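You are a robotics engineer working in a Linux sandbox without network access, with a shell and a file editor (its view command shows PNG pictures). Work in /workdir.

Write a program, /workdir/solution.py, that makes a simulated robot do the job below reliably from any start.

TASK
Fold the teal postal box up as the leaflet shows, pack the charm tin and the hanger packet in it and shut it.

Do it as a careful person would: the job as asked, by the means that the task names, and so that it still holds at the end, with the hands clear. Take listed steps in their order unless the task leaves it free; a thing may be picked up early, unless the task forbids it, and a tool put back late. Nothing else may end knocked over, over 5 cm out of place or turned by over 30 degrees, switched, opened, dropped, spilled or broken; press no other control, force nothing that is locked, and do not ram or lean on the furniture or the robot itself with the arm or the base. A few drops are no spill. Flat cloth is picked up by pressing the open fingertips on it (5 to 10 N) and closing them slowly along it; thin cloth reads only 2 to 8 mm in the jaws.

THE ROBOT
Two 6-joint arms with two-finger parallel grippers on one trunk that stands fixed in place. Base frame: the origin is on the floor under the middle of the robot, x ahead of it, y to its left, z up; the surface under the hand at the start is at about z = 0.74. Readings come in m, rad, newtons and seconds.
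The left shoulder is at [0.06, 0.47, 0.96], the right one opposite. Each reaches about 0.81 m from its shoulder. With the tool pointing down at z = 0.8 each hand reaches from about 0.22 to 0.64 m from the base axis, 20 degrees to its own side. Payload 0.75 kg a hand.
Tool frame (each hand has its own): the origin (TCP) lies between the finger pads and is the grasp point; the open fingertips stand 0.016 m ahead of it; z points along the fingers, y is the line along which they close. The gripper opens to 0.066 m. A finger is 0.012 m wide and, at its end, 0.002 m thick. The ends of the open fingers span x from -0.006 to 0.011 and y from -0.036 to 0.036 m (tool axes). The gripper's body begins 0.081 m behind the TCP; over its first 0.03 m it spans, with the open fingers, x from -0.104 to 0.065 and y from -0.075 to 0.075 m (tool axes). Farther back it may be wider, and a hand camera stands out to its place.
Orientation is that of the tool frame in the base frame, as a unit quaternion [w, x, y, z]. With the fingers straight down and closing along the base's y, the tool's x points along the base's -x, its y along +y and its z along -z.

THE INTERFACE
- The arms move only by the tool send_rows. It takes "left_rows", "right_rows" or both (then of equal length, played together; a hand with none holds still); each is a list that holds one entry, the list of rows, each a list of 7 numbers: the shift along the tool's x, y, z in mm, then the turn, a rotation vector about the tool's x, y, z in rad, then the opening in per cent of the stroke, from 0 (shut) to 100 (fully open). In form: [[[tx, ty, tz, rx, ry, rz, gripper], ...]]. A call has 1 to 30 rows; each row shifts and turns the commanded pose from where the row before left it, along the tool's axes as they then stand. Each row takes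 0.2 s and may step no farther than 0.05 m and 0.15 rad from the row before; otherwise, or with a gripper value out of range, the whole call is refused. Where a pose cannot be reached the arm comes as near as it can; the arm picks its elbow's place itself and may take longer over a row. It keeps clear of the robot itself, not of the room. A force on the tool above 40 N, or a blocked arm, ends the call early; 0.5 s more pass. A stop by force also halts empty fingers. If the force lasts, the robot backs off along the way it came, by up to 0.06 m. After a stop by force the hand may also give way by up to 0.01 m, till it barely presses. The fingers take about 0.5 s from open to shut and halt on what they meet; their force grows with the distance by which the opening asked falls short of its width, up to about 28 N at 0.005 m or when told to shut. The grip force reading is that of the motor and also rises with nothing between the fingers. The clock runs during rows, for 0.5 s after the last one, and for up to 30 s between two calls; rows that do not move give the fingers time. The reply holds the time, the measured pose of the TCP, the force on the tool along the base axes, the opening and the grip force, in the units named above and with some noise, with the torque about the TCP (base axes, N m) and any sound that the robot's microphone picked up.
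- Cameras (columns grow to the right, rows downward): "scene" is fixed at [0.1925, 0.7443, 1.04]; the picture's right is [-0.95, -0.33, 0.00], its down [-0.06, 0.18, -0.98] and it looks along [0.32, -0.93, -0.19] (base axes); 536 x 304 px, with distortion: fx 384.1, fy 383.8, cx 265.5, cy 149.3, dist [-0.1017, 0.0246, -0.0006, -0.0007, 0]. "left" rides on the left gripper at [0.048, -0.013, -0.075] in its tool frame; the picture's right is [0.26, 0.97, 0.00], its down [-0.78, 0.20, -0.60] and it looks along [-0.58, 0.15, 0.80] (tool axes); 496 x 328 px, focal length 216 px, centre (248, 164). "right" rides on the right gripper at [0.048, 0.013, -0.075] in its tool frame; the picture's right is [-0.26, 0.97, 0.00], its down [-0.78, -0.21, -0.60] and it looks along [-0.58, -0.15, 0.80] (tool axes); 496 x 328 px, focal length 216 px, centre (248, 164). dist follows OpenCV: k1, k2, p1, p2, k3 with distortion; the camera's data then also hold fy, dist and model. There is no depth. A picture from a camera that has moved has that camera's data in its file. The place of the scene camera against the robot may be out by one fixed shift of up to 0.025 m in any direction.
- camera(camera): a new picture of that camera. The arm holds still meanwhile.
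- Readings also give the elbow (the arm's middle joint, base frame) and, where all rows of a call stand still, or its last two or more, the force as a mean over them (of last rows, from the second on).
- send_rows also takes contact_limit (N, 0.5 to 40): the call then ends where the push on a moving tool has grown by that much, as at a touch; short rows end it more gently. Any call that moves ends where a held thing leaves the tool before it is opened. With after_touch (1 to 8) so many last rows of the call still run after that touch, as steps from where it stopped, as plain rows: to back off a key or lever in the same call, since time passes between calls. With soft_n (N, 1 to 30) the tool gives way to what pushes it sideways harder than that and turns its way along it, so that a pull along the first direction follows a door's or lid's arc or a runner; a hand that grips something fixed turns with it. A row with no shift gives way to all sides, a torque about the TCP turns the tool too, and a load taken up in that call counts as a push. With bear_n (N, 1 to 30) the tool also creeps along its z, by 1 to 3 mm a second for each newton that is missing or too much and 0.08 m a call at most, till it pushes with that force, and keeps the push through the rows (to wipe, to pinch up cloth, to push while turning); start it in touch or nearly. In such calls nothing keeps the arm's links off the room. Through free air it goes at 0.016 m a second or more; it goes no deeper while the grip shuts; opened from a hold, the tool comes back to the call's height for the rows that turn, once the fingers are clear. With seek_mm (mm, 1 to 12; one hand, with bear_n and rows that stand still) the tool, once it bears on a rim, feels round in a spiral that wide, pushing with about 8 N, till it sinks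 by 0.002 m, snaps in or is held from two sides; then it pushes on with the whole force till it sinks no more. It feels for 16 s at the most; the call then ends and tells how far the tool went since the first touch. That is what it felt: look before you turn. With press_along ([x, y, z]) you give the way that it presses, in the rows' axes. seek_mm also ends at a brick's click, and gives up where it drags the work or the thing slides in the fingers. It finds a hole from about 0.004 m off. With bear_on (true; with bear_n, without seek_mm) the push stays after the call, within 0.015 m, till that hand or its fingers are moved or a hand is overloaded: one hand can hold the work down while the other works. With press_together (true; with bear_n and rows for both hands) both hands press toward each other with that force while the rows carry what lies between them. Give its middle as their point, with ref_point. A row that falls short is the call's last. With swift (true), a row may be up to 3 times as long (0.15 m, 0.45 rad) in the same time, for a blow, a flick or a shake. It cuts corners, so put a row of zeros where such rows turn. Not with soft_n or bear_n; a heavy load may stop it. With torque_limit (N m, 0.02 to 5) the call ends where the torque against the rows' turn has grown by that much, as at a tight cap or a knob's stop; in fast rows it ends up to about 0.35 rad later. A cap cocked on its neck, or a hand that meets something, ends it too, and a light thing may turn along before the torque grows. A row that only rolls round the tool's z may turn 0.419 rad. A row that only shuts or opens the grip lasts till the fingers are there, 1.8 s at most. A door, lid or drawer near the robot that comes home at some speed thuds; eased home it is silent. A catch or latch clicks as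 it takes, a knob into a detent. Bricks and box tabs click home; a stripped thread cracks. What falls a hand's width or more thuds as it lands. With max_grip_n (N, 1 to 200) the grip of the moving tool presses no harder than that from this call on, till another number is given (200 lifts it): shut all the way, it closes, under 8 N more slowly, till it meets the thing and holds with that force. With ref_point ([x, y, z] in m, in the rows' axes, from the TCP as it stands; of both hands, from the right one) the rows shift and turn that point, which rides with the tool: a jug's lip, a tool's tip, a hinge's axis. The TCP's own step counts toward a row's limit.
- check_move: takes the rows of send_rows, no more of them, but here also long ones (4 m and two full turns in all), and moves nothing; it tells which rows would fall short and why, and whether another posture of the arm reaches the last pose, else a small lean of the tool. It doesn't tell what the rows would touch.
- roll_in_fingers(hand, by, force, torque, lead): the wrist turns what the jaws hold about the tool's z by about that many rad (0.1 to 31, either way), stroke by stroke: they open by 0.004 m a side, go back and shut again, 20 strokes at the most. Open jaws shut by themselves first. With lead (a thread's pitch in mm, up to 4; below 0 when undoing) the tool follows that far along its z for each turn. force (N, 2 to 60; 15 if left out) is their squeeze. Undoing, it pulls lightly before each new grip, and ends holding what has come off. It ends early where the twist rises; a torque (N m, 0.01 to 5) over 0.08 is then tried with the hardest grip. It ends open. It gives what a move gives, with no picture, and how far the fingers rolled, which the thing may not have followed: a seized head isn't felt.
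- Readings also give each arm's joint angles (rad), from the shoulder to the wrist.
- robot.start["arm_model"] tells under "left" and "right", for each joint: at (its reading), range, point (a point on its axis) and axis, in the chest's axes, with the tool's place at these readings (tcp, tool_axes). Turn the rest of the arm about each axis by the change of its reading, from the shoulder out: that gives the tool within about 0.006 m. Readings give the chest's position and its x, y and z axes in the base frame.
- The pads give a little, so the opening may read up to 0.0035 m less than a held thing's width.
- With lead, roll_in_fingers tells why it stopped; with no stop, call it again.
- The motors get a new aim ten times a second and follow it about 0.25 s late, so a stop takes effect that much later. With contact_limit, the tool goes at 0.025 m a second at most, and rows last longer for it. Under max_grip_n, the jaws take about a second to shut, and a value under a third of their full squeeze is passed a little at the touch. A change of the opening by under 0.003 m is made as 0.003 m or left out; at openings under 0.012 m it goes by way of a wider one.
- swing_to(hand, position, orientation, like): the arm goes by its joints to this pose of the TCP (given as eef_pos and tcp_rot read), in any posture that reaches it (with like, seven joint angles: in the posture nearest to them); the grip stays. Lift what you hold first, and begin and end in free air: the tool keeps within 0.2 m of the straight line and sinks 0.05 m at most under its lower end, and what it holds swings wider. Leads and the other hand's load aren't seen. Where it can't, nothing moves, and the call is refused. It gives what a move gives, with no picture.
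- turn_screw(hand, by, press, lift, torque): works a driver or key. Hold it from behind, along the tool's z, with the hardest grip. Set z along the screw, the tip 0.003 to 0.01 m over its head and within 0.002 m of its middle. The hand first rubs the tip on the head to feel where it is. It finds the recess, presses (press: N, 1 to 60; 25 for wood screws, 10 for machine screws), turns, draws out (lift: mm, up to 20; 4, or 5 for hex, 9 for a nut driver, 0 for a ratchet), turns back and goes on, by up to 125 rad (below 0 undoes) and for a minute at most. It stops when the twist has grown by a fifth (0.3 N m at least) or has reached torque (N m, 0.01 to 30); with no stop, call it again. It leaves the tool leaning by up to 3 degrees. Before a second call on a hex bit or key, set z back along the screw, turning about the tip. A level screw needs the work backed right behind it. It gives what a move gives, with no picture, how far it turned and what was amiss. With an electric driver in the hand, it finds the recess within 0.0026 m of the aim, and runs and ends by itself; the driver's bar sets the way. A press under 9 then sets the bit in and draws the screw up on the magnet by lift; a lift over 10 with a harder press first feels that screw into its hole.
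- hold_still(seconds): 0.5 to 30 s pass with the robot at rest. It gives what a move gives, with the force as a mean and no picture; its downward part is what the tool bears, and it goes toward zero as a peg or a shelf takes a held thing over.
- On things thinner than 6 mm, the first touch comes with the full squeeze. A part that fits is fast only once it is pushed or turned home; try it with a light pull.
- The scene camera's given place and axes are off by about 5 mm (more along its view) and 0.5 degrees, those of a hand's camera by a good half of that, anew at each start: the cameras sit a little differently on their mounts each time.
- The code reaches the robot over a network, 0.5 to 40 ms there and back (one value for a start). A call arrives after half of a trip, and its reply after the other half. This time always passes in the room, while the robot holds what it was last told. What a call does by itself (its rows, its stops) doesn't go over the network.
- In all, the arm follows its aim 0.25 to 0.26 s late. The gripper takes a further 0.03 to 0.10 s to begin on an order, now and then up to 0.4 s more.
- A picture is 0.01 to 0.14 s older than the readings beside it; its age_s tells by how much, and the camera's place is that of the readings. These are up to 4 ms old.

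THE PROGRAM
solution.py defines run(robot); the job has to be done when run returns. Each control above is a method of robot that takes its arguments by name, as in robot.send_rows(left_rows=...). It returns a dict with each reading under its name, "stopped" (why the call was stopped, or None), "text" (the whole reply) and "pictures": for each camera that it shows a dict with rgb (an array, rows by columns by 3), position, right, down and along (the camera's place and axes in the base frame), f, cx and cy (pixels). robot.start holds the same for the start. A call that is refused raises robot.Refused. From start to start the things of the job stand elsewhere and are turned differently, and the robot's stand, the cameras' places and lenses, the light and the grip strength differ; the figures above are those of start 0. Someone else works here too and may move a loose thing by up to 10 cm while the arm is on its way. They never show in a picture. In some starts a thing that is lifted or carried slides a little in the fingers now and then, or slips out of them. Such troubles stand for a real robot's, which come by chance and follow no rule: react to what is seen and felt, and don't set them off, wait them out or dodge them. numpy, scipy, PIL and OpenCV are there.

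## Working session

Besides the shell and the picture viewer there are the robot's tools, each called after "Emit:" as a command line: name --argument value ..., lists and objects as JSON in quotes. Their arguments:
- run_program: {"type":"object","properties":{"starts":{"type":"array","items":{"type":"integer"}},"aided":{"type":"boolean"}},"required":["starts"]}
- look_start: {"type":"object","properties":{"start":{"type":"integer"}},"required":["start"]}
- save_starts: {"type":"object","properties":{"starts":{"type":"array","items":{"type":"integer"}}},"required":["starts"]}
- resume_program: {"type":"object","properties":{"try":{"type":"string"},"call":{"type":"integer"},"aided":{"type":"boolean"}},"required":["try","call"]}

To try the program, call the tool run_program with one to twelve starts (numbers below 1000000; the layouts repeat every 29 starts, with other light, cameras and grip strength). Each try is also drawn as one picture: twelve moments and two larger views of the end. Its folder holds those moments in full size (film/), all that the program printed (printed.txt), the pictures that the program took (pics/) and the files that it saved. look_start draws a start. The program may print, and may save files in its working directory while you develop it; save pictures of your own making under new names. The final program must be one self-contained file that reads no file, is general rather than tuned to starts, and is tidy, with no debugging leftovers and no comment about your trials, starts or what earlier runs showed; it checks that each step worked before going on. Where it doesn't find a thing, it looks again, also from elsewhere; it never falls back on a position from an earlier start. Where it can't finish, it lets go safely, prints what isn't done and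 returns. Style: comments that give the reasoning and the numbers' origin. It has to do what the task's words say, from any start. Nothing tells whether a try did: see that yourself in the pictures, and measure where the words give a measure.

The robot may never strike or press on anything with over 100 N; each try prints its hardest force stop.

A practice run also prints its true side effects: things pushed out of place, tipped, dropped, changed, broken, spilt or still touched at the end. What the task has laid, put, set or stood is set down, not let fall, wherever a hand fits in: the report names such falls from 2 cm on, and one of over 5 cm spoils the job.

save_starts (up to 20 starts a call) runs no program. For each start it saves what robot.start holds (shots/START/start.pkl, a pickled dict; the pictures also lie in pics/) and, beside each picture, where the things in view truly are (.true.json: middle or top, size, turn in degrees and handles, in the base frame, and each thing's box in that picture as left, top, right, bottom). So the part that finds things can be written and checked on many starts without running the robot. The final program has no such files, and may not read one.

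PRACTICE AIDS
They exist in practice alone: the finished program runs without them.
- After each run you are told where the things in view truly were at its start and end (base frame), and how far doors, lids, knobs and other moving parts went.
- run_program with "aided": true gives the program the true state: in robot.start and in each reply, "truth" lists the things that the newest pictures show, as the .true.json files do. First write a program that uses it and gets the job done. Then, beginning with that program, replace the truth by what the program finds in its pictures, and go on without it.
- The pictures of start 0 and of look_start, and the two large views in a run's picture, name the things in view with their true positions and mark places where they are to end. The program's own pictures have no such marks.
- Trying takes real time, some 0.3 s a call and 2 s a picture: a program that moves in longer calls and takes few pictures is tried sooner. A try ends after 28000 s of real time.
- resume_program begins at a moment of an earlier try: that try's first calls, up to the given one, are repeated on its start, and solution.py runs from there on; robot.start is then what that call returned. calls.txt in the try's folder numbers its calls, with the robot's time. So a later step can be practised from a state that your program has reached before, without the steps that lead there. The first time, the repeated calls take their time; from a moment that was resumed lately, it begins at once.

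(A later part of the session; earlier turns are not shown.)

```bash
cd /workdir && cat src/f_work.py src/e_room.py src/z_dev.py
```

```text
# ---------------------------------------------------------------- what all steps share
class Work:
    """Places on the box are given as (a, v, w) in mm: away from the robot, toward the lid, and over the table."""

    def __init__(self, rig):
        self.rig, self.things = rig, things_to_pack()
        self.box = self.seen = None  # the box as it should now be, and as it was last seen
        self.site = self.carried = None
        self.middle = 0.0  # the y at which the box is worked on
        self.level = False  # whether a finger has felt the lid come down level

    def orient(self, yaw):
        """Fix which arm works at the lid and which at the front; everything after this is mirror-symmetric."""
        self.flip = 1 if np.cos(yaw) > 0 else -1
        self.lid_hand, self.front_hand = HANDS[::self.flip]
        self.far, self.near = "RL"[::self.flip]

    def at(self, a, v, w):
        return self.box.at(self.flip * a, v, w)

    def dir(self, a, v, w=0):
        return self.box.dir(self.flip * a, v, w)

    def local(self, p):
        return self.box.local(p) * [self.flip, 1, 1]

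    def stance(self, lean_a, lean_v, camera):
        """Fingers down, the wrist leaning by these degrees along a and v, the camera facing this way (a, v)."""
        return frame(-self.dir(np.tan(np.radians(lean_a)), np.tan(np.radians(lean_v)), 1), x=self.dir(*camera))

    def other(self, hand):
        return HANDS[hand == "left"]

    def own(self, hand):
        """The direction along the box toward this arm's side."""
        return self.dir(0, 1 if hand == self.lid_hand else -1)

    def rear_finger(self, R):
        """Which of the two fingers is the one toward the lid's end."""
        return (int(np.sign(R[:, 1] @ self.dir(0, 1))),)

    def flat_panels(self):
        frames = self.box.frames()
        return [n for n, (R, t) in frames.items() if (t + PANELS[n].corners @ R.T)[:, 2].max() < TABLE + 0.008]

    def placed(self, x, lid_y):
        """The box as it is, lying along y with its floor's middle at x and lid_y toward the lid's hand."""
        box = self.box.copy()
        box.x[[0, 1, 5]] = x, self.middle + self.flip * lid_y, np.pi * (self.flip < 0)
        return box

    def room(self, hand, pose, width=0.0):
        """How much room the arm has in this pose, in m; a joint's margin of 0.1 rad counts as 0.01 m."""
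        asked = fk(hand, ik(hand, *pose)[0] - self.rig.eyes.offsets(hand))
        points = hand_points(pose, width)
        low = points[points[:, 2] < TABLE + 0.04]
        return min(joint_margin(hand, asked) / 10, gap_to_stand(hand_points(asked, width)) - 0.017, gap_to_stand(points),
                   self.site.gap_to_leaflet(points),
                   *(t.gap(low) for t in self.things if len(low) and t.place is not None and t is not self.carried))

    def clearance(self, hand, stages, touches=(), others=None):
        """The least room over the stages (pose, box, opening): to joint ends, stand, table, box and the other hand's points."""
        least = np.inf
        for (a, _, _), (b, _, _) in zip(stages, stages[1:]):
            poses = [between(a, b, s) for s in np.linspace(0, 1, 6)]
            jump = np.abs(np.diff([ik(hand, *pose)[0] for pose in poses], axis=0)).max()
            least = min(least, (1 - jump) / 10, *(joint_margin(hand, pose) / 10 for pose in poses))
        for pose, box, width in stages:
            if least < -0.01:
                break
            body, fingers = (pose[0] + part @ pose[1].T for part in (BODY_SKIN, finger_skin(width)))
            least = min(least, self.room(hand, pose, width), body[:, 2].min() - TABLE - 0.005)
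            if least > -0.01:
                least = min(least, gap_to_box(body, box) - 0.005, gap_to_box(fingers, box, touches) + 0.002)
            if least > -0.01 and others is not None:
                least = min(least, others.query(np.vstack([body, fingers]))[0].min() - 0.015)
        return least

    def choose(self, options, judge, enough=0.01):
        """The first option that leaves enough room, else the one that leaves most."""
        best = -np.inf, None
        for option in options:
            score = judge(option)
            if score > best[0]:
                best = score, option
            if score >= enough:
                break
        self.chosen(*best)
        if best[0] < -0.006:  # by then the margins in clearance() are used up
            raise Setback("no room for the hand")
        return best[1]

    def aside(self, hand, pose):
        """A waiting place on the arm's own side, clear of the box and the leaflet."""
        p, R = pose
        side = -SIGN[hand]
        p = vec(np.clip(p[0], 0.33, 0.42), self.middle + side * max(0.16, side * (p[1] - self.middle)), max(p[2], TABLE + 0.12))
        while gap_to_box(hand_points((p, R), STROKE), self.box) < 0.02:
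            p = p + Z * 0.01
        return p - self.site.leaflet[1] * max(0, 0.03 - self.site.gap_to_leaflet(hand_points((p, R), STROKE))), R

    def idle(self, hand, poses):
        """Where this hand waits while the other goes through these poses: two hands' widths farther to its side."""
        side = -SIGN[hand]
        y = side * max(0.2 + side * self.middle, *(side * p[1] + 0.26 for p, _ in poses))
        return self.aside(hand, (vec(0.36, y, TABLE + 0.17), rot(Z, -side * 90) @ DOWN))

    def withdraw(self, *hands):
        """Straight up out of the box, then toward the arm's own side."""
        rig, ways = self.rig, {}
        for h in hands:
            rig.arms[h].push = np.zeros(3)
            p, R = rig.arms[h].aim
            up = p + Z * max(0, TABLE + 0.08 - p[2], self.box.corners()[:, 2].max() + 0.025 - p[2])
            waiting = self.aside(h, (up, R))
            ways[h] = [(p + (up - p) * 0.1, R), (up, R), waiting if joint_margin(h, waiting) > 0.05 else (up + Z * 0.04, R)]
        rig.move(ways)

    def approach(self, poses, widths, later=()):
        """From the arm's own side to just over these poses; a hand with none gets out of the way of the later ones."""
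        rig = self.rig
        waiting = {h: self.aside(h, poses[h]) if h in poses else self.idle(h, later) for h in HANDS}
        rig.travel(waiting, widths, max_grip_n=200)  # 200 lifts the limit that an earlier grip has set
        rig.move({h: (vec(p[0], p[1], max(p[2] + 0.02, TABLE + 0.08)), R) for h, (p, R) in poses.items()})
        self.glance(next(iter(poses)))

    def alight(self, hand, pose):
        """Go to a pose just over the table. The arm's error is made up higher, where the finger can't catch on it."""
        self.rig.move({hand: (pose[0] + Z * 0.012, pose[1])}, 0.012)
        self.rig.settle(hand, tries=3)
        self.rig.move({hand: pose}, 0.004)

    def recover(self):
        """Let go of whatever is held or pressed and get the hands clear."""
        rig = self.rig
        for _ in range(3):
            try:
                for h in HANDS:
                    rig.arms[h].aim, rig.arms[h].push = (rig.pose(h)[0], rig.arms[h].aim[1]), np.zeros(3)
                    if rig.width(h) > rig.arms[h].width + 0.0015:
                        rig.grip(h, min(rig.width(h) + 0.025, STROKE))
                rig.move({h: (arm.aim[0] - arm.aim[1][:, 2] * 0.02, arm.aim[1]) for h, arm in rig.arms.items()}, 0.005)
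                self.withdraw(*HANDS)
                break
            except Stopped:
                continue
        self.carried = None

    def press(self, hand, point, R, width, force, over=0.008):
        """Come down on point, feel its true height and bear on it."""
        rig, arm = self.rig, self.rig.arms[hand]
        drop = lowest(R, width) + (R @ TIP)[2]
        rig.move({hand: tip_pose(point + Z * (drop + over), R)}, 0.012, widths={hand: width})
        rig.settle(hand, tries=2)
        rig.move({hand: tip_pose(point + Z * (drop - 0.003), R)}, 0.003)
        rig.bear({hand: -Z * min(force, 9)})
        arm.push = -Z * force
        rig.move({hand: (arm.aim[0] + Z * min(rig.error(hand)[2], 0.004), R)}, rows=2)

    def release(self, hand, rise=0.03):
        """Take the force off first, so that the hand doesn't flick the box as it leaves."""
        arm = self.rig.arms[hand]
        arm.push = np.zeros(3)
        self.rig.move({hand: (arm.aim[0] + Z * 0.004, arm.aim[1])}, rows=2)
        self.rig.move({hand: (arm.aim[0] + Z * rise, arm.aim[1])})

    def hold(self, hand, pose, force, over=0.008):
        self.press(hand, tip_of(pose), pose[1], 0.0, force, over)

    def plan_hold(self, hand, places, stages, touches=None):
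        """Where and how this hand bears on a flat panel, clear of the box in all its states and of the other hand."""
        own = 1 if hand == self.lid_hand else -1
        boxes = [box for _, box, _ in stages]
        others = cKDTree(np.vstack([hand_points(pose, width) for pose, _, width in stages]))

        def pose_of(option):
            place, lean_v, lean_a, camera = option
            R = self.stance(lean_a, own * lean_v, (np.sin(np.radians(camera)), own * np.cos(np.radians(camera))))
            return tip_pose(self.at(*place, 2.8), R)

        def judge(option):
            return self.clearance(hand, [(pose_of(option), box, 0.0) for box in boxes], touches or self.flat_panels(), others)

        return pose_of(self.choose(product(places, (35, 25, 45, 15), (0, 15, -15), (-90, 90, 0, -45, 45, 180)), judge, 0.004))


# ---------------------------------------------------------------- room to move
# The joints' ranges from arm_model, less a margin; the wrist's bend is also kept off its singular straight posture.
LIMITS = np.array([[-3.05, -1.82, 0.035, -3.05, 0.2, -3.05], [3.05, 1.22, 3.1, 3.05, 2.2, 3.05]])
STAND = 0.165, 0.835  # the robot keeps its hands out of what lies nearer than this x and lower than this z


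def hand_points(pose, width):
    return pose[0] + np.vstack([BODY_SKIN, finger_skin(width)]) @ pose[1].T


def gap_to_box(points, box, skip=()):
    gaps = [1.0]
    for name, (R, t) in box.frames().items():
        if name in skip:
            continue
        panel, q = PANELS[name], (points - t) @ R
        aside = (q @ panel.normals.T - (panel.normals * panel.corners).sum(1)).max(1)
        gaps.append(np.hypot(np.maximum(aside, 0), q[:, 2]).min() - CARD / 2)
    return min(gaps)


def gap_to_stand(points):
    return np.maximum(points[:, 0] - STAND[0], points[:, 2] - STAND[1]).min()


def joint_margin(hand, pose):
    """Least distance of a joint from its end in rad; a nearly stretched arm counts as one at its end."""
    q, reach = ik(hand, *pose)
    return min((q - LIMITS[0]).min(), (LIMITS[1] - q).min(), (UPPER + FORE - reach) * 10)


def gap_between(points, others):
    return cKDTree(others).query(points)[0].min()


def touching(box, name, point, R, width, sides):
    """The tool pose in which these fingers touch the panel's outer face, their tip over point (u, v)."""
    panel, (A, t) = PANELS[name], box.frames()[name]
    p = tip_pose(box.on(name, *point), R, width, sides[0] if len(sides) == 1 else 0)[0]
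    q = (p + finger_skin(width, sides, 0.0015) @ R.T - t) @ A
    over = (q @ panel.normals.T <= (panel.normals * panel.corners).sum(1)).all(1)
    return p - A[:, 2] * (q[over, 2].max() + CARD / 2), R


import pickle, time
_print = print
def print(*a):
    _print(*a)
    if 'runs' in os.getcwd(): log('!!', *a)
LOUD = [1]; STEPS = [999]
def draw(view, box, scale=2, name=None, gamma=0.8, crop=None):
    im = cv2.resize((255 * (view.rgb[..., ::-1] / 255.) ** gamma).astype('u1'), None, fx=scale, fy=scale, interpolation=cv2.INTER_CUBIC)
    if box is not None:
        fr = box.frames()
        Rs = np.array([f[0] for f in fr.values()])[EDGE_PANEL]; ts = np.array([f[1] for f in fr.values()])[EDGE_PANEL]
        P = ts + np.einsum("nij,nj->ni", Rs, EDGE_POINT)
        vis = cast(fr, view.t, P - view.t)[0] < 1 + 0.006 / np.linalg.norm(P - view.t, axis=1)
        vis &= (P - view.t) @ view.R[:, 2] > 0.01
        for q in view.project(P[vis]): cv2.circle(im, tuple(np.clip((q + .5) * scale, -1e4, 1e4).astype(int)), 1, (0, 0, 255), -1)
    if name: cv2.imwrite(name, im)
    return im
TRUTH_NAMES = {'right side': 'sideR', 'left side': 'sideL', 'right front ear': 'fearR', 'left front ear': 'fearL', 'right back ear': 'bearR', 'left back ear': 'bearL',
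  'front wall': 'front', 'wall top': 'top', 'inner wall': 'inner', 'back wall': 'back', 'lid': 'lid', 'lid flap': 'flap', 'right lid wing': 'wingR', 'left lid wing': 'wingL'}
def truth_box(truth, old=None):
    T = {t['name']: t for t in truth or []}
    b = T.get('teal postal box')
    box = old.copy() if old is not None else Box(0, 0, 0)
    if b:
        box.x[:2] = b['centre'][:2]; box.x[5] = np.radians(b['yaw']); box.tilt = b.get('tilt'); box.z = b['centre'][2]
    box.seen = []
    for k, n in TRUTH_NAMES.items():
        if 'teal postal box ' + k in T: box[n] = T['teal postal box ' + k]['now']; box.seen.append(n)
    return box
import os, copy, sys
np.set_printoptions(precision=1, suppress=True, linewidth=200)
Box.__str__ = lambda self: "(%.4f %.4f %.1f) " % (self.x[0], self.x[1], np.degrees(self.x[5])) + " ".join("%s=%.0f" % (n, self[n]) for n in HINGES if abs(self[n]) > 1.5)
class DevRig(Rig):
    """counts calls, keeps truth, saves checkpoints for resume_program"""
    def __init__(self, robot):
        self.n = 0; self.truth = robot.start.get('truth'); self.views = []; self.tb = None; self.things = {}
        Rig.__init__(self, robot)
    def call(self, name, **args):
        self.n += 1
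        r = Rig.call(self, name, **args)
        self.truth = r.get('truth', self.truth)
        if self.truth: self.tb = truth_box(self.truth, self.tb); self.things.update({t['name']: t for t in self.truth if 'box' not in t['name']})
        if name != 'camera':
            with open('log.pkl', 'ab') as f:
                pickle.dump((self.n, {k: v for k, v in r.items() if k not in ('pictures', 'truth')}, plain(self.arms)), f)
            ex = [l for l in r['text'].split('\n') if not l.startswith(('left_', 'right_', 'chest', 'time_s')) and 'joints allow' not in l and 'stops so far' not in l]
            if ex or r['stopped']: log('  #%d' % self.n, [e[:150] for e in ex])
        return r
    def look(self, camera):
        r = self.call("camera", camera=camera)
        rd = {k: v for k, v in self.reading.items() if k not in ('pictures', 'truth')}
        pickle.dump((camera, r['pictures'][camera], rd, self.eyes.x.copy(), None if self.tb is None else self.tb.x), open('v%04d.pkl' % self.n, 'wb'))
        v = View(camera, r['pictures'][camera], self.reading); v.n = self.n
        return v
    def followed(self, hand):
        k = self.k = getattr(self, 'k', -1) + 1
        if (k % 3 == 2 and LOUD[0] > 1) or LOUD[0] > 2: self.look(hand); A = rz(self.tb.x[5]); log('     k%d #%d e%s push%s w%.0f/%.0f' % (k, self.n, self.error(hand) @ A * 1e3, (self.arms[hand].push @ A).round(), self.width(hand) * 1e3, self.arms[hand].width * 1e3), delta(self))
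    def checkpoint(self, tag, **extra):
        d = {k: v for k, v in self.__dict__.items() if k not in ('robot', 'reading', 'views')}
        pickle.dump((plain(d), plain(extra)), open('ck_%s.pkl' % tag, 'wb'))
    def restore(self, path):
        d, extra = pickle.load(open('/workdir/runs/' + path, 'rb'))
        self.__dict__.update(unplain(d))
        for a in self.arms.values():
            for k, v in Arm(a.hand, 0).__dict__.items(): a.__dict__.setdefault(k, v)
        return unplain(extra)
def plain(o):
    if isinstance(o, dict): return {k: plain(v) for k, v in o.items()}
    if isinstance(o, (list, tuple)): return type(o)(plain(v) for v in o)
    if type(o).__name__ in globals() and hasattr(o, '__dict__') and not isinstance(o, type): return {'__cls__': type(o).__name__, 'd': plain(o.__dict__)}
    return o
def unplain(o):
    if isinstance(o, dict):
        if '__cls__' in o:
            x = object.__new__(globals()[o['__cls__']]); x.__dict__.update(unplain(o['d'])); return x
        return {k: unplain(v) for k, v in o.items()}
    if isinstance(o, (list, tuple)): return type(o)(unplain(v) for v in o)
    return o
class DevJob(Job):
    def note(self, tag, hands=HANDS):
        if not LOUD[0]: return
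        g = self.rig
        if LOUD[0] > 1: g.look(hands[0])
        out = '%-7s#%d' % (tag, g.n)
        for h in hands:
            A = rz(self.box.x[5]) * [self.flip, 1, 1]
            out += ' %s %s e%s F%s' % ('F' if h == self.front_hand else 'L', self.local(tip_of(g.pose(h))), g.error(h) @ A * 1e3, ((g.arms[h].pushing - np.linalg.solve(g.give(h), g.error(h))) @ A).round().astype(int))
        log(out, delta(g) if LOUD[0] > 1 else '')
    def chosen(self, score, option):
        log('  chose', option, '%.3f' % score)
    def surveyed(self, views):
        log('surveyed', self.box, '%.2f' % self.box.match, '| true', self.rig.tb, [int(v.edges[1].sum() * 10 // max(1, len(v.edges[1]))) for v in views])
        log('  site', [(round(float(a), 2), round(np.degrees(np.arctan2(n[1], n[0]))), round(float(d), 3)) for a, n, d in self.site.edges + [self.site.leaflet]])
    def searched(self, thing, score, place, turn):
        t = self.rig.things.get(thing.name)
        if sys._getframe(2).f_code.co_name == 'inspect':
            old = self.__dict__.setdefault('told', {}).get(thing.name)
            if score < 0.6 or old is not None and np.linalg.norm(old - place) < 0.005: return
        self.__dict__.setdefault('told', {})[thing.name] = place
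        log('  %s #%d %.2f' % (thing.name, self.rig.n, score), place[:2] * 1e3, '%.0f' % np.degrees(turn), '' if t is None else 'err %s %.0f z%.3f' % ((place[:2] - t['centre'][:2]) * 1e3, t['yaw'] % 180, t['centre'][2]))
    def look_round(self, again=False):
        vs = Job.look_round(self, again)
        with open('looks.pkl', 'ab') as f: pickle.dump(([v.n for v in vs], self.box.x.copy(), None if self.rig.tb is None else self.rig.tb.x.copy()), f)
        if again: log('  second look', self.box, '%.2f' % self.box.match)
        return vs
    def glanced(self, moved, gain):
        if gain > 500: log('  glance #%d' % self.rig.n, (moved.x - self.box.x)[:2] * 1e3, int(gain))
    def inspect(self):
        Job.inspect(self)
        t, b = self.rig.tb, self.box
        if t is not None:
            log('  inspect #%d' % self.rig.n, delta(self.rig), '| m%.2f' % b.match, (b.x[:2] - t.x[:2]) * 1e3, '%.1f' % np.degrees(wrap(b.x[5] - t.x[5])), ' '.join('%s~%.0f' % (n, b[n]) for n in HINGES if abs(b[n] - t[n]) > 4.5))
        else:
            tb, self.rig.tb = self.rig.tb, b; log('  inspect #%d' % self.rig.n, delta(self.rig), '| m%.2f' % b.match); self.rig.tb = tb
        self.save('%d' % self.rig.n)
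    def achieve(self, what, done, step, *a, **k):
        def loud():
            log('==', what, '#%d' % self.rig.n); STEPS[0] -= 1
            if STEPS[0] < 0: raise Unfinished('dev limit')
            step()
        Job.achieve(self, what, done, loud, *a, **k)
    def save(self, tag):
        self.rig.checkpoint(tag, **{k: v for k, v in self.__dict__.items() if k != 'rig'})
def log(*a):
    with open('log.txt', 'a') as f: f.write(' '.join(str(x) for x in a).replace('np.float64', '') + '\n')
def whole(robot, path=None):
    if path: g, j = resume(robot, path)
    else: g = DevRig(robot); j = DevJob(g)
    try:
        if not path: j.survey(); j.settle_on_a_place(); log('middle', j.middle, 'flip', j.flip); j.save('%d' % g.n)
        j.work(); print('DONE')
    except Unfinished as u: print('UNFINISHED', u)
def resume(robot, path):
    g = DevRig(robot); j = DevJob(g); j.__dict__.update(g.restore(path))
    if j.seen is None: j.seen = j.box.copy()
    return g, j
def delta(g):
    """what changed in the truth since it was last printed"""
    b = g.tb
    if b is None: return ''
    old = getattr(g, 'said', Box(0, 0, 0)); out = ''
    if np.abs(b.x[:2] - old.x[:2]).max() > 0.0015 or abs(np.sin(b.x[5] - old.x[5])) > 0.02: out = '(%.3f %.3f %.0f) ' % (*b.x[:2], np.degrees(b.x[5])); old.x[:6] = b.x[:6]
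    for n in HINGES:
        if abs(b[n] - old[n]) > 1.2: out += '%s=%.0f ' % (n, b[n]); old[n] = b[n]
    g.said = old
    return out + ('tilt%s' % b.tilt if getattr(b, 'tilt', 0) else '')
```

```bash
cd /workdir && cat src/a_base.py src/c_table.py src/i_look.py
```

```text
"""Fold the teal postal box up, pack the charm tin and the hanger packet in it and shut it.

The box is modelled as a chain of rigid panels and fitted to the pictures. The flat blank's known outline also serves to
calibrate the arms and the cameras. One arm works at the lid's end, the other at the front; the box is slid to wherever both
reach what the next fold needs. After every step the box is looked at, and a step that hasn't worked is done again.

Card springs back: a crease keeps about 0.59 of the greatest angle it was bent to. So sides, ears and wings are bent to some
155 degrees to stand at 90. The back wall can't be overbent against the sides and stands only with the lid tucked in, so the
lid's wings and flap are creased first, while the table backs the lid.

Lengths are in m and angles of the box in degrees; places on the box, given to at(), on() and touching(), are in mm.
"""
from functools import lru_cache
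from itertools import permutations, product

import cv2
import numpy as np
from numpy.lib.stride_tricks import sliding_window_view
from scipy import ndimage
from scipy.spatial import cKDTree
from scipy.spatial.transform import Rotation

X, Y, Z = np.eye(3)
HANDS = ("left", "right")
DOWN = np.diag([-1.0, 1.0, -1.0])  # the tool's axes with the fingers straight down, closing along y


# ---------------------------------------------------------------- geometry
def vec(*a):
    return np.array(a, float)


def unit(a):
    return np.asarray(a, float) / np.linalg.norm(a)


def wrap(angle):
    return (angle + np.pi) % (2 * np.pi) - np.pi


def rot(axis, deg):
    return Rotation.from_rotvec(unit(axis) * np.radians(deg)).as_matrix()


def expm(rv):
    return cv2.Rodrigues(np.asarray(rv, float))[0]


def logm(R):
    return Rotation.from_matrix(R).as_rotvec()


def from_quat(q):
    return Rotation.from_quat([q[1], q[2], q[3], q[0]]).as_matrix()


def to_quat(R):
    q = Rotation.from_matrix(R).as_quat()
    return [float(q[3]), float(q[0]), float(q[1]), float(q[2])]


def frame(z, x=None, y=None):
    """The axes that have this z, and x or y as near to the given direction as can be."""
    z = unit(z)
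    if x is not None:
        y = unit(np.cross(z, x))
    else:
        y = unit(y - z * np.dot(y, z))
    return np.column_stack([np.cross(y, z), y, z])


def ry(a):
    c, s = np.cos(a), np.sin(a)
    return np.array([[c, 0, s], [0, 1, 0], [-s, 0, c]])


def rz(a):
    c, s = np.cos(a), np.sin(a)
    return np.array([[c, -s, 0], [s, c, 0], [0, 0, 1]])


# ---------------------------------------------------------------- the arms' links
# All from the robot's arm_model. The third of its seven joint readings is always zero and is left out.
SHOULDER = {"left": vec(0.06, 0.47, 0.96), "right": vec(0.06, -0.47, 0.96)}
UPPER, FORE, HAND = 0.3058, 0.300, 0.1997
KNEE = 0.196  # rad by which the elbow stands ahead of the upper arm's axis
SIGN = {"left": -1.0, "right": 1.0}  # the left arm is the right one's mirror image


def fk(hand, q, full=False):
    """The tool's pose at these joint angles; with full, also each joint's axis and a point on it."""
    s = SIGN[hand]
    A = rz(s * q[0])
    elbow = SHOULDER[hand] + A @ ry(q[1] + KNEE) @ Z * UPPER
    B = A @ ry(q[1] + q[2])
    wrist = elbow + B @ Z * FORE
    C = B @ rz(s * q[3]) @ ry(q[4])
    R = C @ rz(s * q[5])
    p = wrist + R[:, 2] * HAND
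    if full:
        axes = np.array([s * Z, A[:, 1], A[:, 1], s * B[:, 2], C[:, 1], s * C[:, 2]])
        pts = np.array([SHOULDER[hand], SHOULDER[hand], elbow, wrist, wrist, wrist])
        return p, R, axes, pts
    return p, R


def ik(hand, p, R, flip=False):
    """Joint angles with the elbow up, and the wrist's distance from the shoulder; flip bends the wrist the other way."""
    s = SIGN[hand]
    w = p - R[:, 2] * HAND - SHOULDER[hand]
    d = np.linalg.norm(w)
    dd = min(d, UPPER + FORE - 1e-6)
    phi = np.arctan2(w[1], w[0])
    pitch = np.arctan2(np.hypot(w[0], w[1]), w[2])
    a = np.arccos((UPPER**2 + dd**2 - FORE**2) / (2 * UPPER * dd))
    b = np.arccos((FORE**2 + dd**2 - UPPER**2) / (2 * FORE * dd))
    q1 = pitch - a - KNEE
    q2 = pitch + b - q1
    W = (rz(phi) @ ry(q1 + q2)).T @ R
    q4 = np.arccos(np.clip(W[2, 2], -1, 1)) * (-1 if flip else 1)
    k = np.sign(q4) or 1
    q3 = np.arctan2(k * W[1, 2], k * W[0, 2])
    q5 = np.arctan2(k * W[2, 1], -k * W[2, 0])
    return vec(s * phi, q1, q2, s * q3, q4, s * q5), d


# ---------------------------------------------------------------- what lies on the table
THING_HEIGHT = 0.017  # of the tin (50 mm across) and of the packet (53 by 36 mm) alike


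def _round(radius):
    return np.array([(np.cos(a), np.sin(a)) for a in np.linspace(0, 2 * np.pi, 24, endpoint=False)]) * radius


class Thing:
    """The tin or the packet: the lines on its top, its width in the fingers, and where its foot was last seen."""

    def __init__(self, name, width, lines):
        self.name, self.width, self.lines, self.round = name, width, lines, len(lines[0]) > 4
        self.radius = np.linalg.norm(lines[0], axis=1).max()
        self.place, self.turn = None, 0.0

    def outline(self, place, turn):
        corners = np.pad(self.lines[0], ((0, 0), (0, 1)))
        return place + np.vstack([corners + (np.roll(corners, 1, 0) - corners) * s for s in np.arange(0, 1, 0.2)]) @ rz(turn).T

    def gap(self, points):
        off = points - self.place
        aside = cKDTree(self.outline(0, self.turn)[:, :2]).query(off[:, :2])[0]
        aside[np.hypot(off[:, 0], off[:, 1]) < self.width / 2] = 0
        return np.hypot(aside, np.maximum(off[:, 2] - THING_HEIGHT, 0)).min()


def things_to_pack():
    return [Thing("charm tin", 0.050, [_round(0.0245), _round(0.019)]),
            Thing("hanger packet", 0.036, [np.array([(-1, -1), (1, -1), (1, 1), (-1, 1)]) * (0.026, 0.0175)])]


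class Plan:
    """A level square of cells onto which pictures are laid."""

    def __init__(self, centre, half, cell, z):
        counts = [int(h / cell) for h in np.broadcast_to(half, 2)]
        gx, gy = np.meshgrid(*(c + np.arange(-n, n + 1) * cell for c, n in zip(centre, counts)))
        self.points, self.cell = np.stack([gx, gy, np.full_like(gx, z)], -1), cell

    def lay(self, view, image):
        """The image's values at the cells; NaN where the view doesn't show them."""
        xy = view.project(self.points).astype(np.float32)
        shown = cv2.remap(view.free, xy, None, cv2.INTER_LINEAR) > 0.99
        shown &= ((self.points - view.t) @ view.R[:, 2] > 0.02) & (self.points[..., 0] > STAND[0])
        values = cv2.remap(image, xy, None, cv2.INTER_LINEAR)
        values[~shown] = np.nan
        return values

    def colour_steps(self, view, blur):
        """How brightness, red against blue and green against both change from cell to cell along x and y."""
        mix = np.array([[0.1, 0.1, 0.1], [1, 0, -1], [-1.2, 2, -0.8]], np.float32)
        colour = cv2.GaussianBlur(self.lay(view, np.log(view.smooth + 8) @ mix.T), (5, 5), blur)
        return np.stack(np.gradient(colour, axis=(1, 0)), -1)

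    def best_fit(self, evidence, shapes):
        """Slide each (turn, shape) over the evidence: the best score, its place and turn."""
        best = -np.inf, None, None
        for turn, shape in shapes:
            scores = cv2.matchTemplate(evidence.astype(np.float32), shape.astype(np.float32), cv2.TM_CCORR)
            _, score, _, (i, j) = cv2.minMaxLoc(scores)
            if score > best[0]:
                best = score, self.points[j + len(shape) // 2, i + len(shape) // 2], turn
        return best

    def pixels(self, corners, turn, size):
        """Corners turned about the middle of a template, in OpenCV's sixteenths of a cell."""
        return ((corners[:, :2] @ rz(turn)[:2, :2].T / self.cell + size) * 16).round().astype(np.int32)


def mean_of(layers, weights=None):
    """Mean over the views that show a cell; 0 where none does."""
    layers = np.array(layers)
    weights = np.ones(len(layers)) if weights is None else np.asarray(weights)
    known = ~np.isnan(layers) * weights.reshape(-1, *[1] * (layers.ndim - 1))
    return (np.nan_to_num(layers) * known).sum(0) / np.maximum(known.sum(0), 1e-9)


def search_blank(views, near=None, radius=0.25, turns=range(0, 360, 4)):
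    """Lay the shape of the panels that lie flat over the teal in the pictures: (score, Box)."""
    plan = Plan((0.4, 0) if near is None else near.x, radius + 0.24, 0.004, TABLE + CARD)
    votes = [np.where(v.teal > 0.17, 1, np.where(v.light > 150, -1, np.nan)).astype(np.float32) for v in views]
    evidence = mean_of([plan.lay(view, vote) for view, vote in zip(views, votes)])
    flat = [p for n, p in PANELS.items() if near is None or all(abs(near[m]) < 20 for m in lineage(n))]

    def shape(turn):
        image = np.zeros((121, 121), np.float32)
        for panel in flat:
            cv2.fillConvexPoly(image, plan.pixels(panel.corners, turn, 60), 1, shift=4)
        return turn, image / image.sum()

    score, place, turn = plan.best_fit(evidence, map(shape, np.radians(turns) + (0 if near is None else near.x[5])))
    return score, Box(*place[:2], turn)


def search_thing(thing, views, centre, half, allowed, z=TABLE):
    """Lay the lines of the thing's top over the edges in the pictures: (score, foot point, turn)."""
    plan = Plan(centre, np.add(half, 0.033), 0.0015, z + THING_HEIGHT)
    layers = []
    for view in views:
        steps = plan.colour_steps(view, 0.7) * [[3], [1], [1]]
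        xx, yy, xy = (steps[..., 0] ** 2).sum(-1), (steps[..., 1] ** 2).sum(-1), steps.prod(-1).sum(-1)
        # An edge's direction as a doubled angle, so that it counts the same whichever side is the brighter.
        layers.append(np.dstack([np.dstack([xx - yy, 2 * xy]) / (xx + yy + 0.03 ** 2)[..., None],
                                 plan.lay(view, view.teal) > 0.17]))
        layers[-1][np.isnan(xx)] = np.nan
    evidence = mean_of(layers)
    evidence[~allowed(plan.points)] = 0, 0, 1

    def shape(turn):
        image = np.zeros((45, 45, 3), np.float32)
        for corners in thing.lines:
            xy = plan.pixels(corners, turn, 22)
            for a, b in zip(xy, np.roll(xy, 1, 0)):
                twice = 2 * np.arctan2(*(b - a)[::-1])
                cv2.line(image, tuple(a), tuple(b), (-np.cos(twice), -np.sin(twice), 0), 1, shift=4)
        inside = cv2.fillConvexPoly(np.zeros((45, 45)), plan.pixels(thing.lines[0] * 0.8, turn, 22), 1, shift=4)
        image /= np.linalg.norm(image, axis=-1).sum()
        image[..., 2] = -inside / inside.sum()
        return turn, image

    turns = [0] if thing.round else range(0, 180, 3 if np.max(half) < 0.05 else 12)
    score, place, turn = plan.best_fit(evidence, map(shape, np.radians(turns)))
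    return score, place - Z * THING_HEIGHT, turn


class Site:
    """The table's near, left and right edges and the leaflet's foot, each as (outward direction, distance)."""

    def __init__(self, views, box):
        centre = box.at(0, 42, 0)
        plan = Plan(centre, 0.7, 0.005, TABLE)
        steps = mean_of([plan.colour_steps(view, 1.0) for view in views])
        steps[cv2.dilate(np.uint8(mean_of([plan.lay(v, v.teal) for v in views]) > 0.1), np.ones((5, 5))) > 0] = 0
        steps = (steps / np.sqrt((steps ** 2).sum((2, 3), keepdims=True) + 0.02 ** 2)).astype(np.float32)

        def line(heading, length, paler=False):
            """The straight colour step of this length that stands out most, going this way from the blank."""
            n = rot(Z, heading)[:, 0]
            upright = cv2.getRotationMatrix2D((140, 140), heading, 1)
            across = cv2.warpAffine((steps @ n[:2]).astype(np.float32), upright, (281, 281))
            along = ndimage.uniform_filter1d(across, int(length / plan.cell), axis=0)[95:186, 160:]
            strength = (-along[..., 1] if paler else np.linalg.norm(along, axis=-1)).max(0)
            first = (strength > 0.75 * strength.max()).argmax()
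            first += strength[first:first + 3].argmax()
            return strength[first], n, n @ centre + (20 + first) * plan.cell

        # The three edges stand square to each other; the leaflet stands at the far side and is paler than the wood.
        self.edges = max(([line(heading + side, 0.4) for side in (90, 180, 270)] for heading in range(-56, 57, 2)),
                         key=lambda lines: sum(strength for strength, _, _ in lines))
        heading = np.degrees(np.arctan2(*-self.edges[1][1][1::-1]))
        self.leaflet = max((line(heading + turn, 0.42, True) for turn in range(-16, 17, 2)), key=lambda found: found[0])

    def inside(self, points, near=True):
        """How far the points lie inside the table's edges, with or without the near one, and the leaflet's foot."""
        edges = self.edges if near else self.edges[::2]
        return np.min([d - points @ n for _, n, d in edges + [self.leaflet]], axis=0)

    def gap_to_leaflet(self, points):
        """The leaflet leans back by 19 degrees and its top is 0.265 m over the table."""
        _, n, d = self.leaflet
        height = points[..., 2] - TABLE
        return np.maximum((d + 0.34 * height - points @ n) * 0.94, height - 0.265).min()


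# ---------------------------------------------------------------- looking
class Looking(Work):
    def views(self, cameras):
        views = [self.rig.look(camera) for camera in cameras]
        for view in views:
            self.rig.eyes.mask(view)
        return views

    def overview(self):
        """Pictures of the whole table from over the leaflet's top."""
        views = []
        for tilt, width in ((-20, STROKE), (-5, 0.03), (10, STROKE), (25, STROKE)):
            poses = {h: (vec(0.30, -SIGN[h] * 0.17, 1.06), rot(Y, -tilt) @ DOWN) for h in HANDS}
            self.rig.travel(poses, dict.fromkeys(HANDS, width))
            views += self.views(HANDS)
        return views + self.views(["scene"])

    def look_pose(self, hand, target, toward, distance, heading=0.0, between_fingers=False):
        """The camera this far from target. It sees it on its axis, or 12 degrees off the fingers' line, over their tips."""
        t, axes = self.rig.eyes.mount(hand)
        R = frame(-toward, y=rot(Z, heading) @ Y) @ (frame(axes[:, 2], y=Y).T if between_fingers else rot(Y, 12))
        return target + unit(toward) * distance - R @ t, R

    def close_views(self, hand):
        """Eight pictures of the blank from low down in unlike postures, which tell the joints' offsets apart."""
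        rig, random, side, views = self.rig, np.random.default_rng(0), -SIGN[hand], []
        rig.travel({self.other(hand): (vec(0.28, -side * 0.3, 1.06), DOWN)})
        for _ in range(400):
            target = self.box.at(0, 42, 0) + vec(*random.uniform(-0.06, 0.06, 2), 0)
            toward = vec(random.uniform(-0.7, 0.4), side * random.uniform(-0.1, 0.9), 1)
            pose = self.look_pose(hand, target, toward, random.uniform(0.17, 0.28), -side * random.uniform(-20, 130))
            if len(views) < 8 and joint_margin(hand, pose) > 0.2 and all(
                    self.room(hand, step, STROKE) > 0.012 and step[0][2] > TABLE + 0.075 for step in rig.route(hand, pose)[::-1]):
                rig.travel({hand: pose}, {hand: STROKE})
                views += self.views([hand])
        return views

    def survey(self):
        """Find the blank, the table and the things, and calibrate arms and cameras on the blank's known outline."""
        rig, eyes = self.rig, self.rig.eyes
        views = self.overview()
        for hand in HANDS:
            eyes.fit_mount(hand, [view for view in views if view.camera == hand])
        for _ in range(3):
            for view in views:
                eyes.mask(view)
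            self.box = eyes.fit(views, search_blank(views)[1], spread(0.02, 5), (25, 18, 12, 8), (0.004, 0.02), True)
            self.box = eyes.fit(views, self.box, spread(0.02, 5), learn=True)
            if self.box.match > 0.7:
                self.site = Site(views[:-1], self.box)  # to the scene camera, the robot's stand may hide an edge
                close = self.close_views("left") + self.close_views("right")
                self.box = eyes.fit(views + close, self.box, spread(0.02, 5), (18, 12, 8, 5, 3, 2, 2), learn=True)
                self.surveyed(views + close)
                if self.box.match > 0.8:
                    self.site, self.seen = Site(views[:-1], self.box), self.box.copy()
                    for thing in self.things:
                        self.search(thing, views[:-1])
                    return
            eyes.x = eyes.mean.copy()
            views = self.overview()
        raise Unfinished("finding the blank")

    def search(self, thing, views, near=None, half=(0.24, 0.5), least=0.6):
        """Look for the thing on the whole table or near a place. A clear outline scores 0.7 to 0.95."""
        def allowed(points):
            # Like things lie on the tables to either side; toward the robot there's nothing to mistake.
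            return self.site.inside(points, near=False) > -0.01

        floor = TABLE + (CARD if near is not None and self.packed(thing) else 0)
        score, place, turn = search_thing(thing, views, (0.42, 0) if near is None else near, half, allowed, floor)
        if score > least:
            thing.place, thing.turn = place, turn
        self.searched(thing, score, place, turn)
        return score > least

    def find(self, thing):
        """Make sure that the thing's place is known."""
        if thing.place is None and not self.search(thing, self.overview()[:-1], least=0.5):
            raise Setback("the %s isn't to be seen" % thing.name)
        return thing

    def spot(self, thing, hand):
        """The thing's place as the hand over it sees it."""
        views = self.views([hand])
        for other in self.things:
            beside = other is not thing and self.packed(other) and self.packed(thing)
            if beside and not self.search(other, views, other.place, 0.03, 0.5):
                other.place = None
        if not self.search(thing, views, thing.place, 0.03, 0.5):
            thing.place = None
            raise Setback("the %s isn't where it was" % thing.name)

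    def look_round(self, again=False):
        """Pictures of the box: along it from both ends, or, at a second look, across it from the robot's side."""
        corners, poses = self.box.corners(), {}
        target = (corners.min(0) + corners.max(0)) / 2
        for h in HANDS:
            side = -SIGN[h]
            options = [self.look_pose(h, target, vec(-0.45 - back, side * 0.55, 1), 0.34) if again else
                       self.look_pose(h, target, vec(-0.05 - 0.2 * side - back, side * 0.8, 1), 0.31, -side * 90, True)
                       for back in (0, -0.1, 0.1, -0.2, 0.2, -0.3, 0.3, 0.45, 0.6)]
            poses[h] = max(options, key=lambda pose: min(self.room(h, pose, STROKE), 0.015))
        self.rig.travel(poses, dict.fromkeys(HANDS, STROKE))
        return self.views(HANDS if again else HANDS + ("scene",))

    def inspect(self):
        """See how the box stands now, and whether the things are still where they were."""
        eyes, seen, expected = self.rig.eyes, self.seen, self.box
        views = self.look_round()
        self.box = read_box(eyes, views, seen, expected)
        # A right fit bears out three quarters of the edges or more. A poor fit or a surprise calls for more pictures.
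        surprise = np.abs(self.box.x - expected.x)
        if self.box.match < 0.75 or surprise[6:].max() > 0.3 or surprise[:2].max() > 0.05:
            views += self.look_round(True)
            self.box = read_box(eyes, views, seen, self.box)
        if self.box.match < 0.65:
            found = find_box(views, seen, expected)
            self.box = max(self.box, read_box(eyes, views, found, found), key=lambda box: box.match)
        if self.box.match < 0.5:
            self.box = expected
            raise Setback("the box isn't to be made out")
        for thing in self.things:
            if self.packed(thing, seen):
                thing.place, thing.turn = self.box.at(*seen.local(thing.place)), thing.turn + self.box.x[5] - seen.x[5]
            elif thing.place is not None:
                self.search(thing, [view for view in views if view.camera != "scene"], thing.place, 0.11, 0.7)
        self.seen = self.box.copy()

    def glance(self, hand):
        """Make sure that nobody has moved the box while the hand was on its way."""
        views = self.views([hand])
        moved = shift_to_fit(views, self.box, (16, 8, 4))
        self.glanced(moved, agreement(views, moved, 2) - agreement(views, self.box, 2))
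        shifted = np.abs(moved.corners() - self.box.corners()).max() > 0.007
        if shifted and agreement(views, moved, 2) > agreement(views, self.box, 2) + 1500:
            raise Setback("the box has been moved")
```

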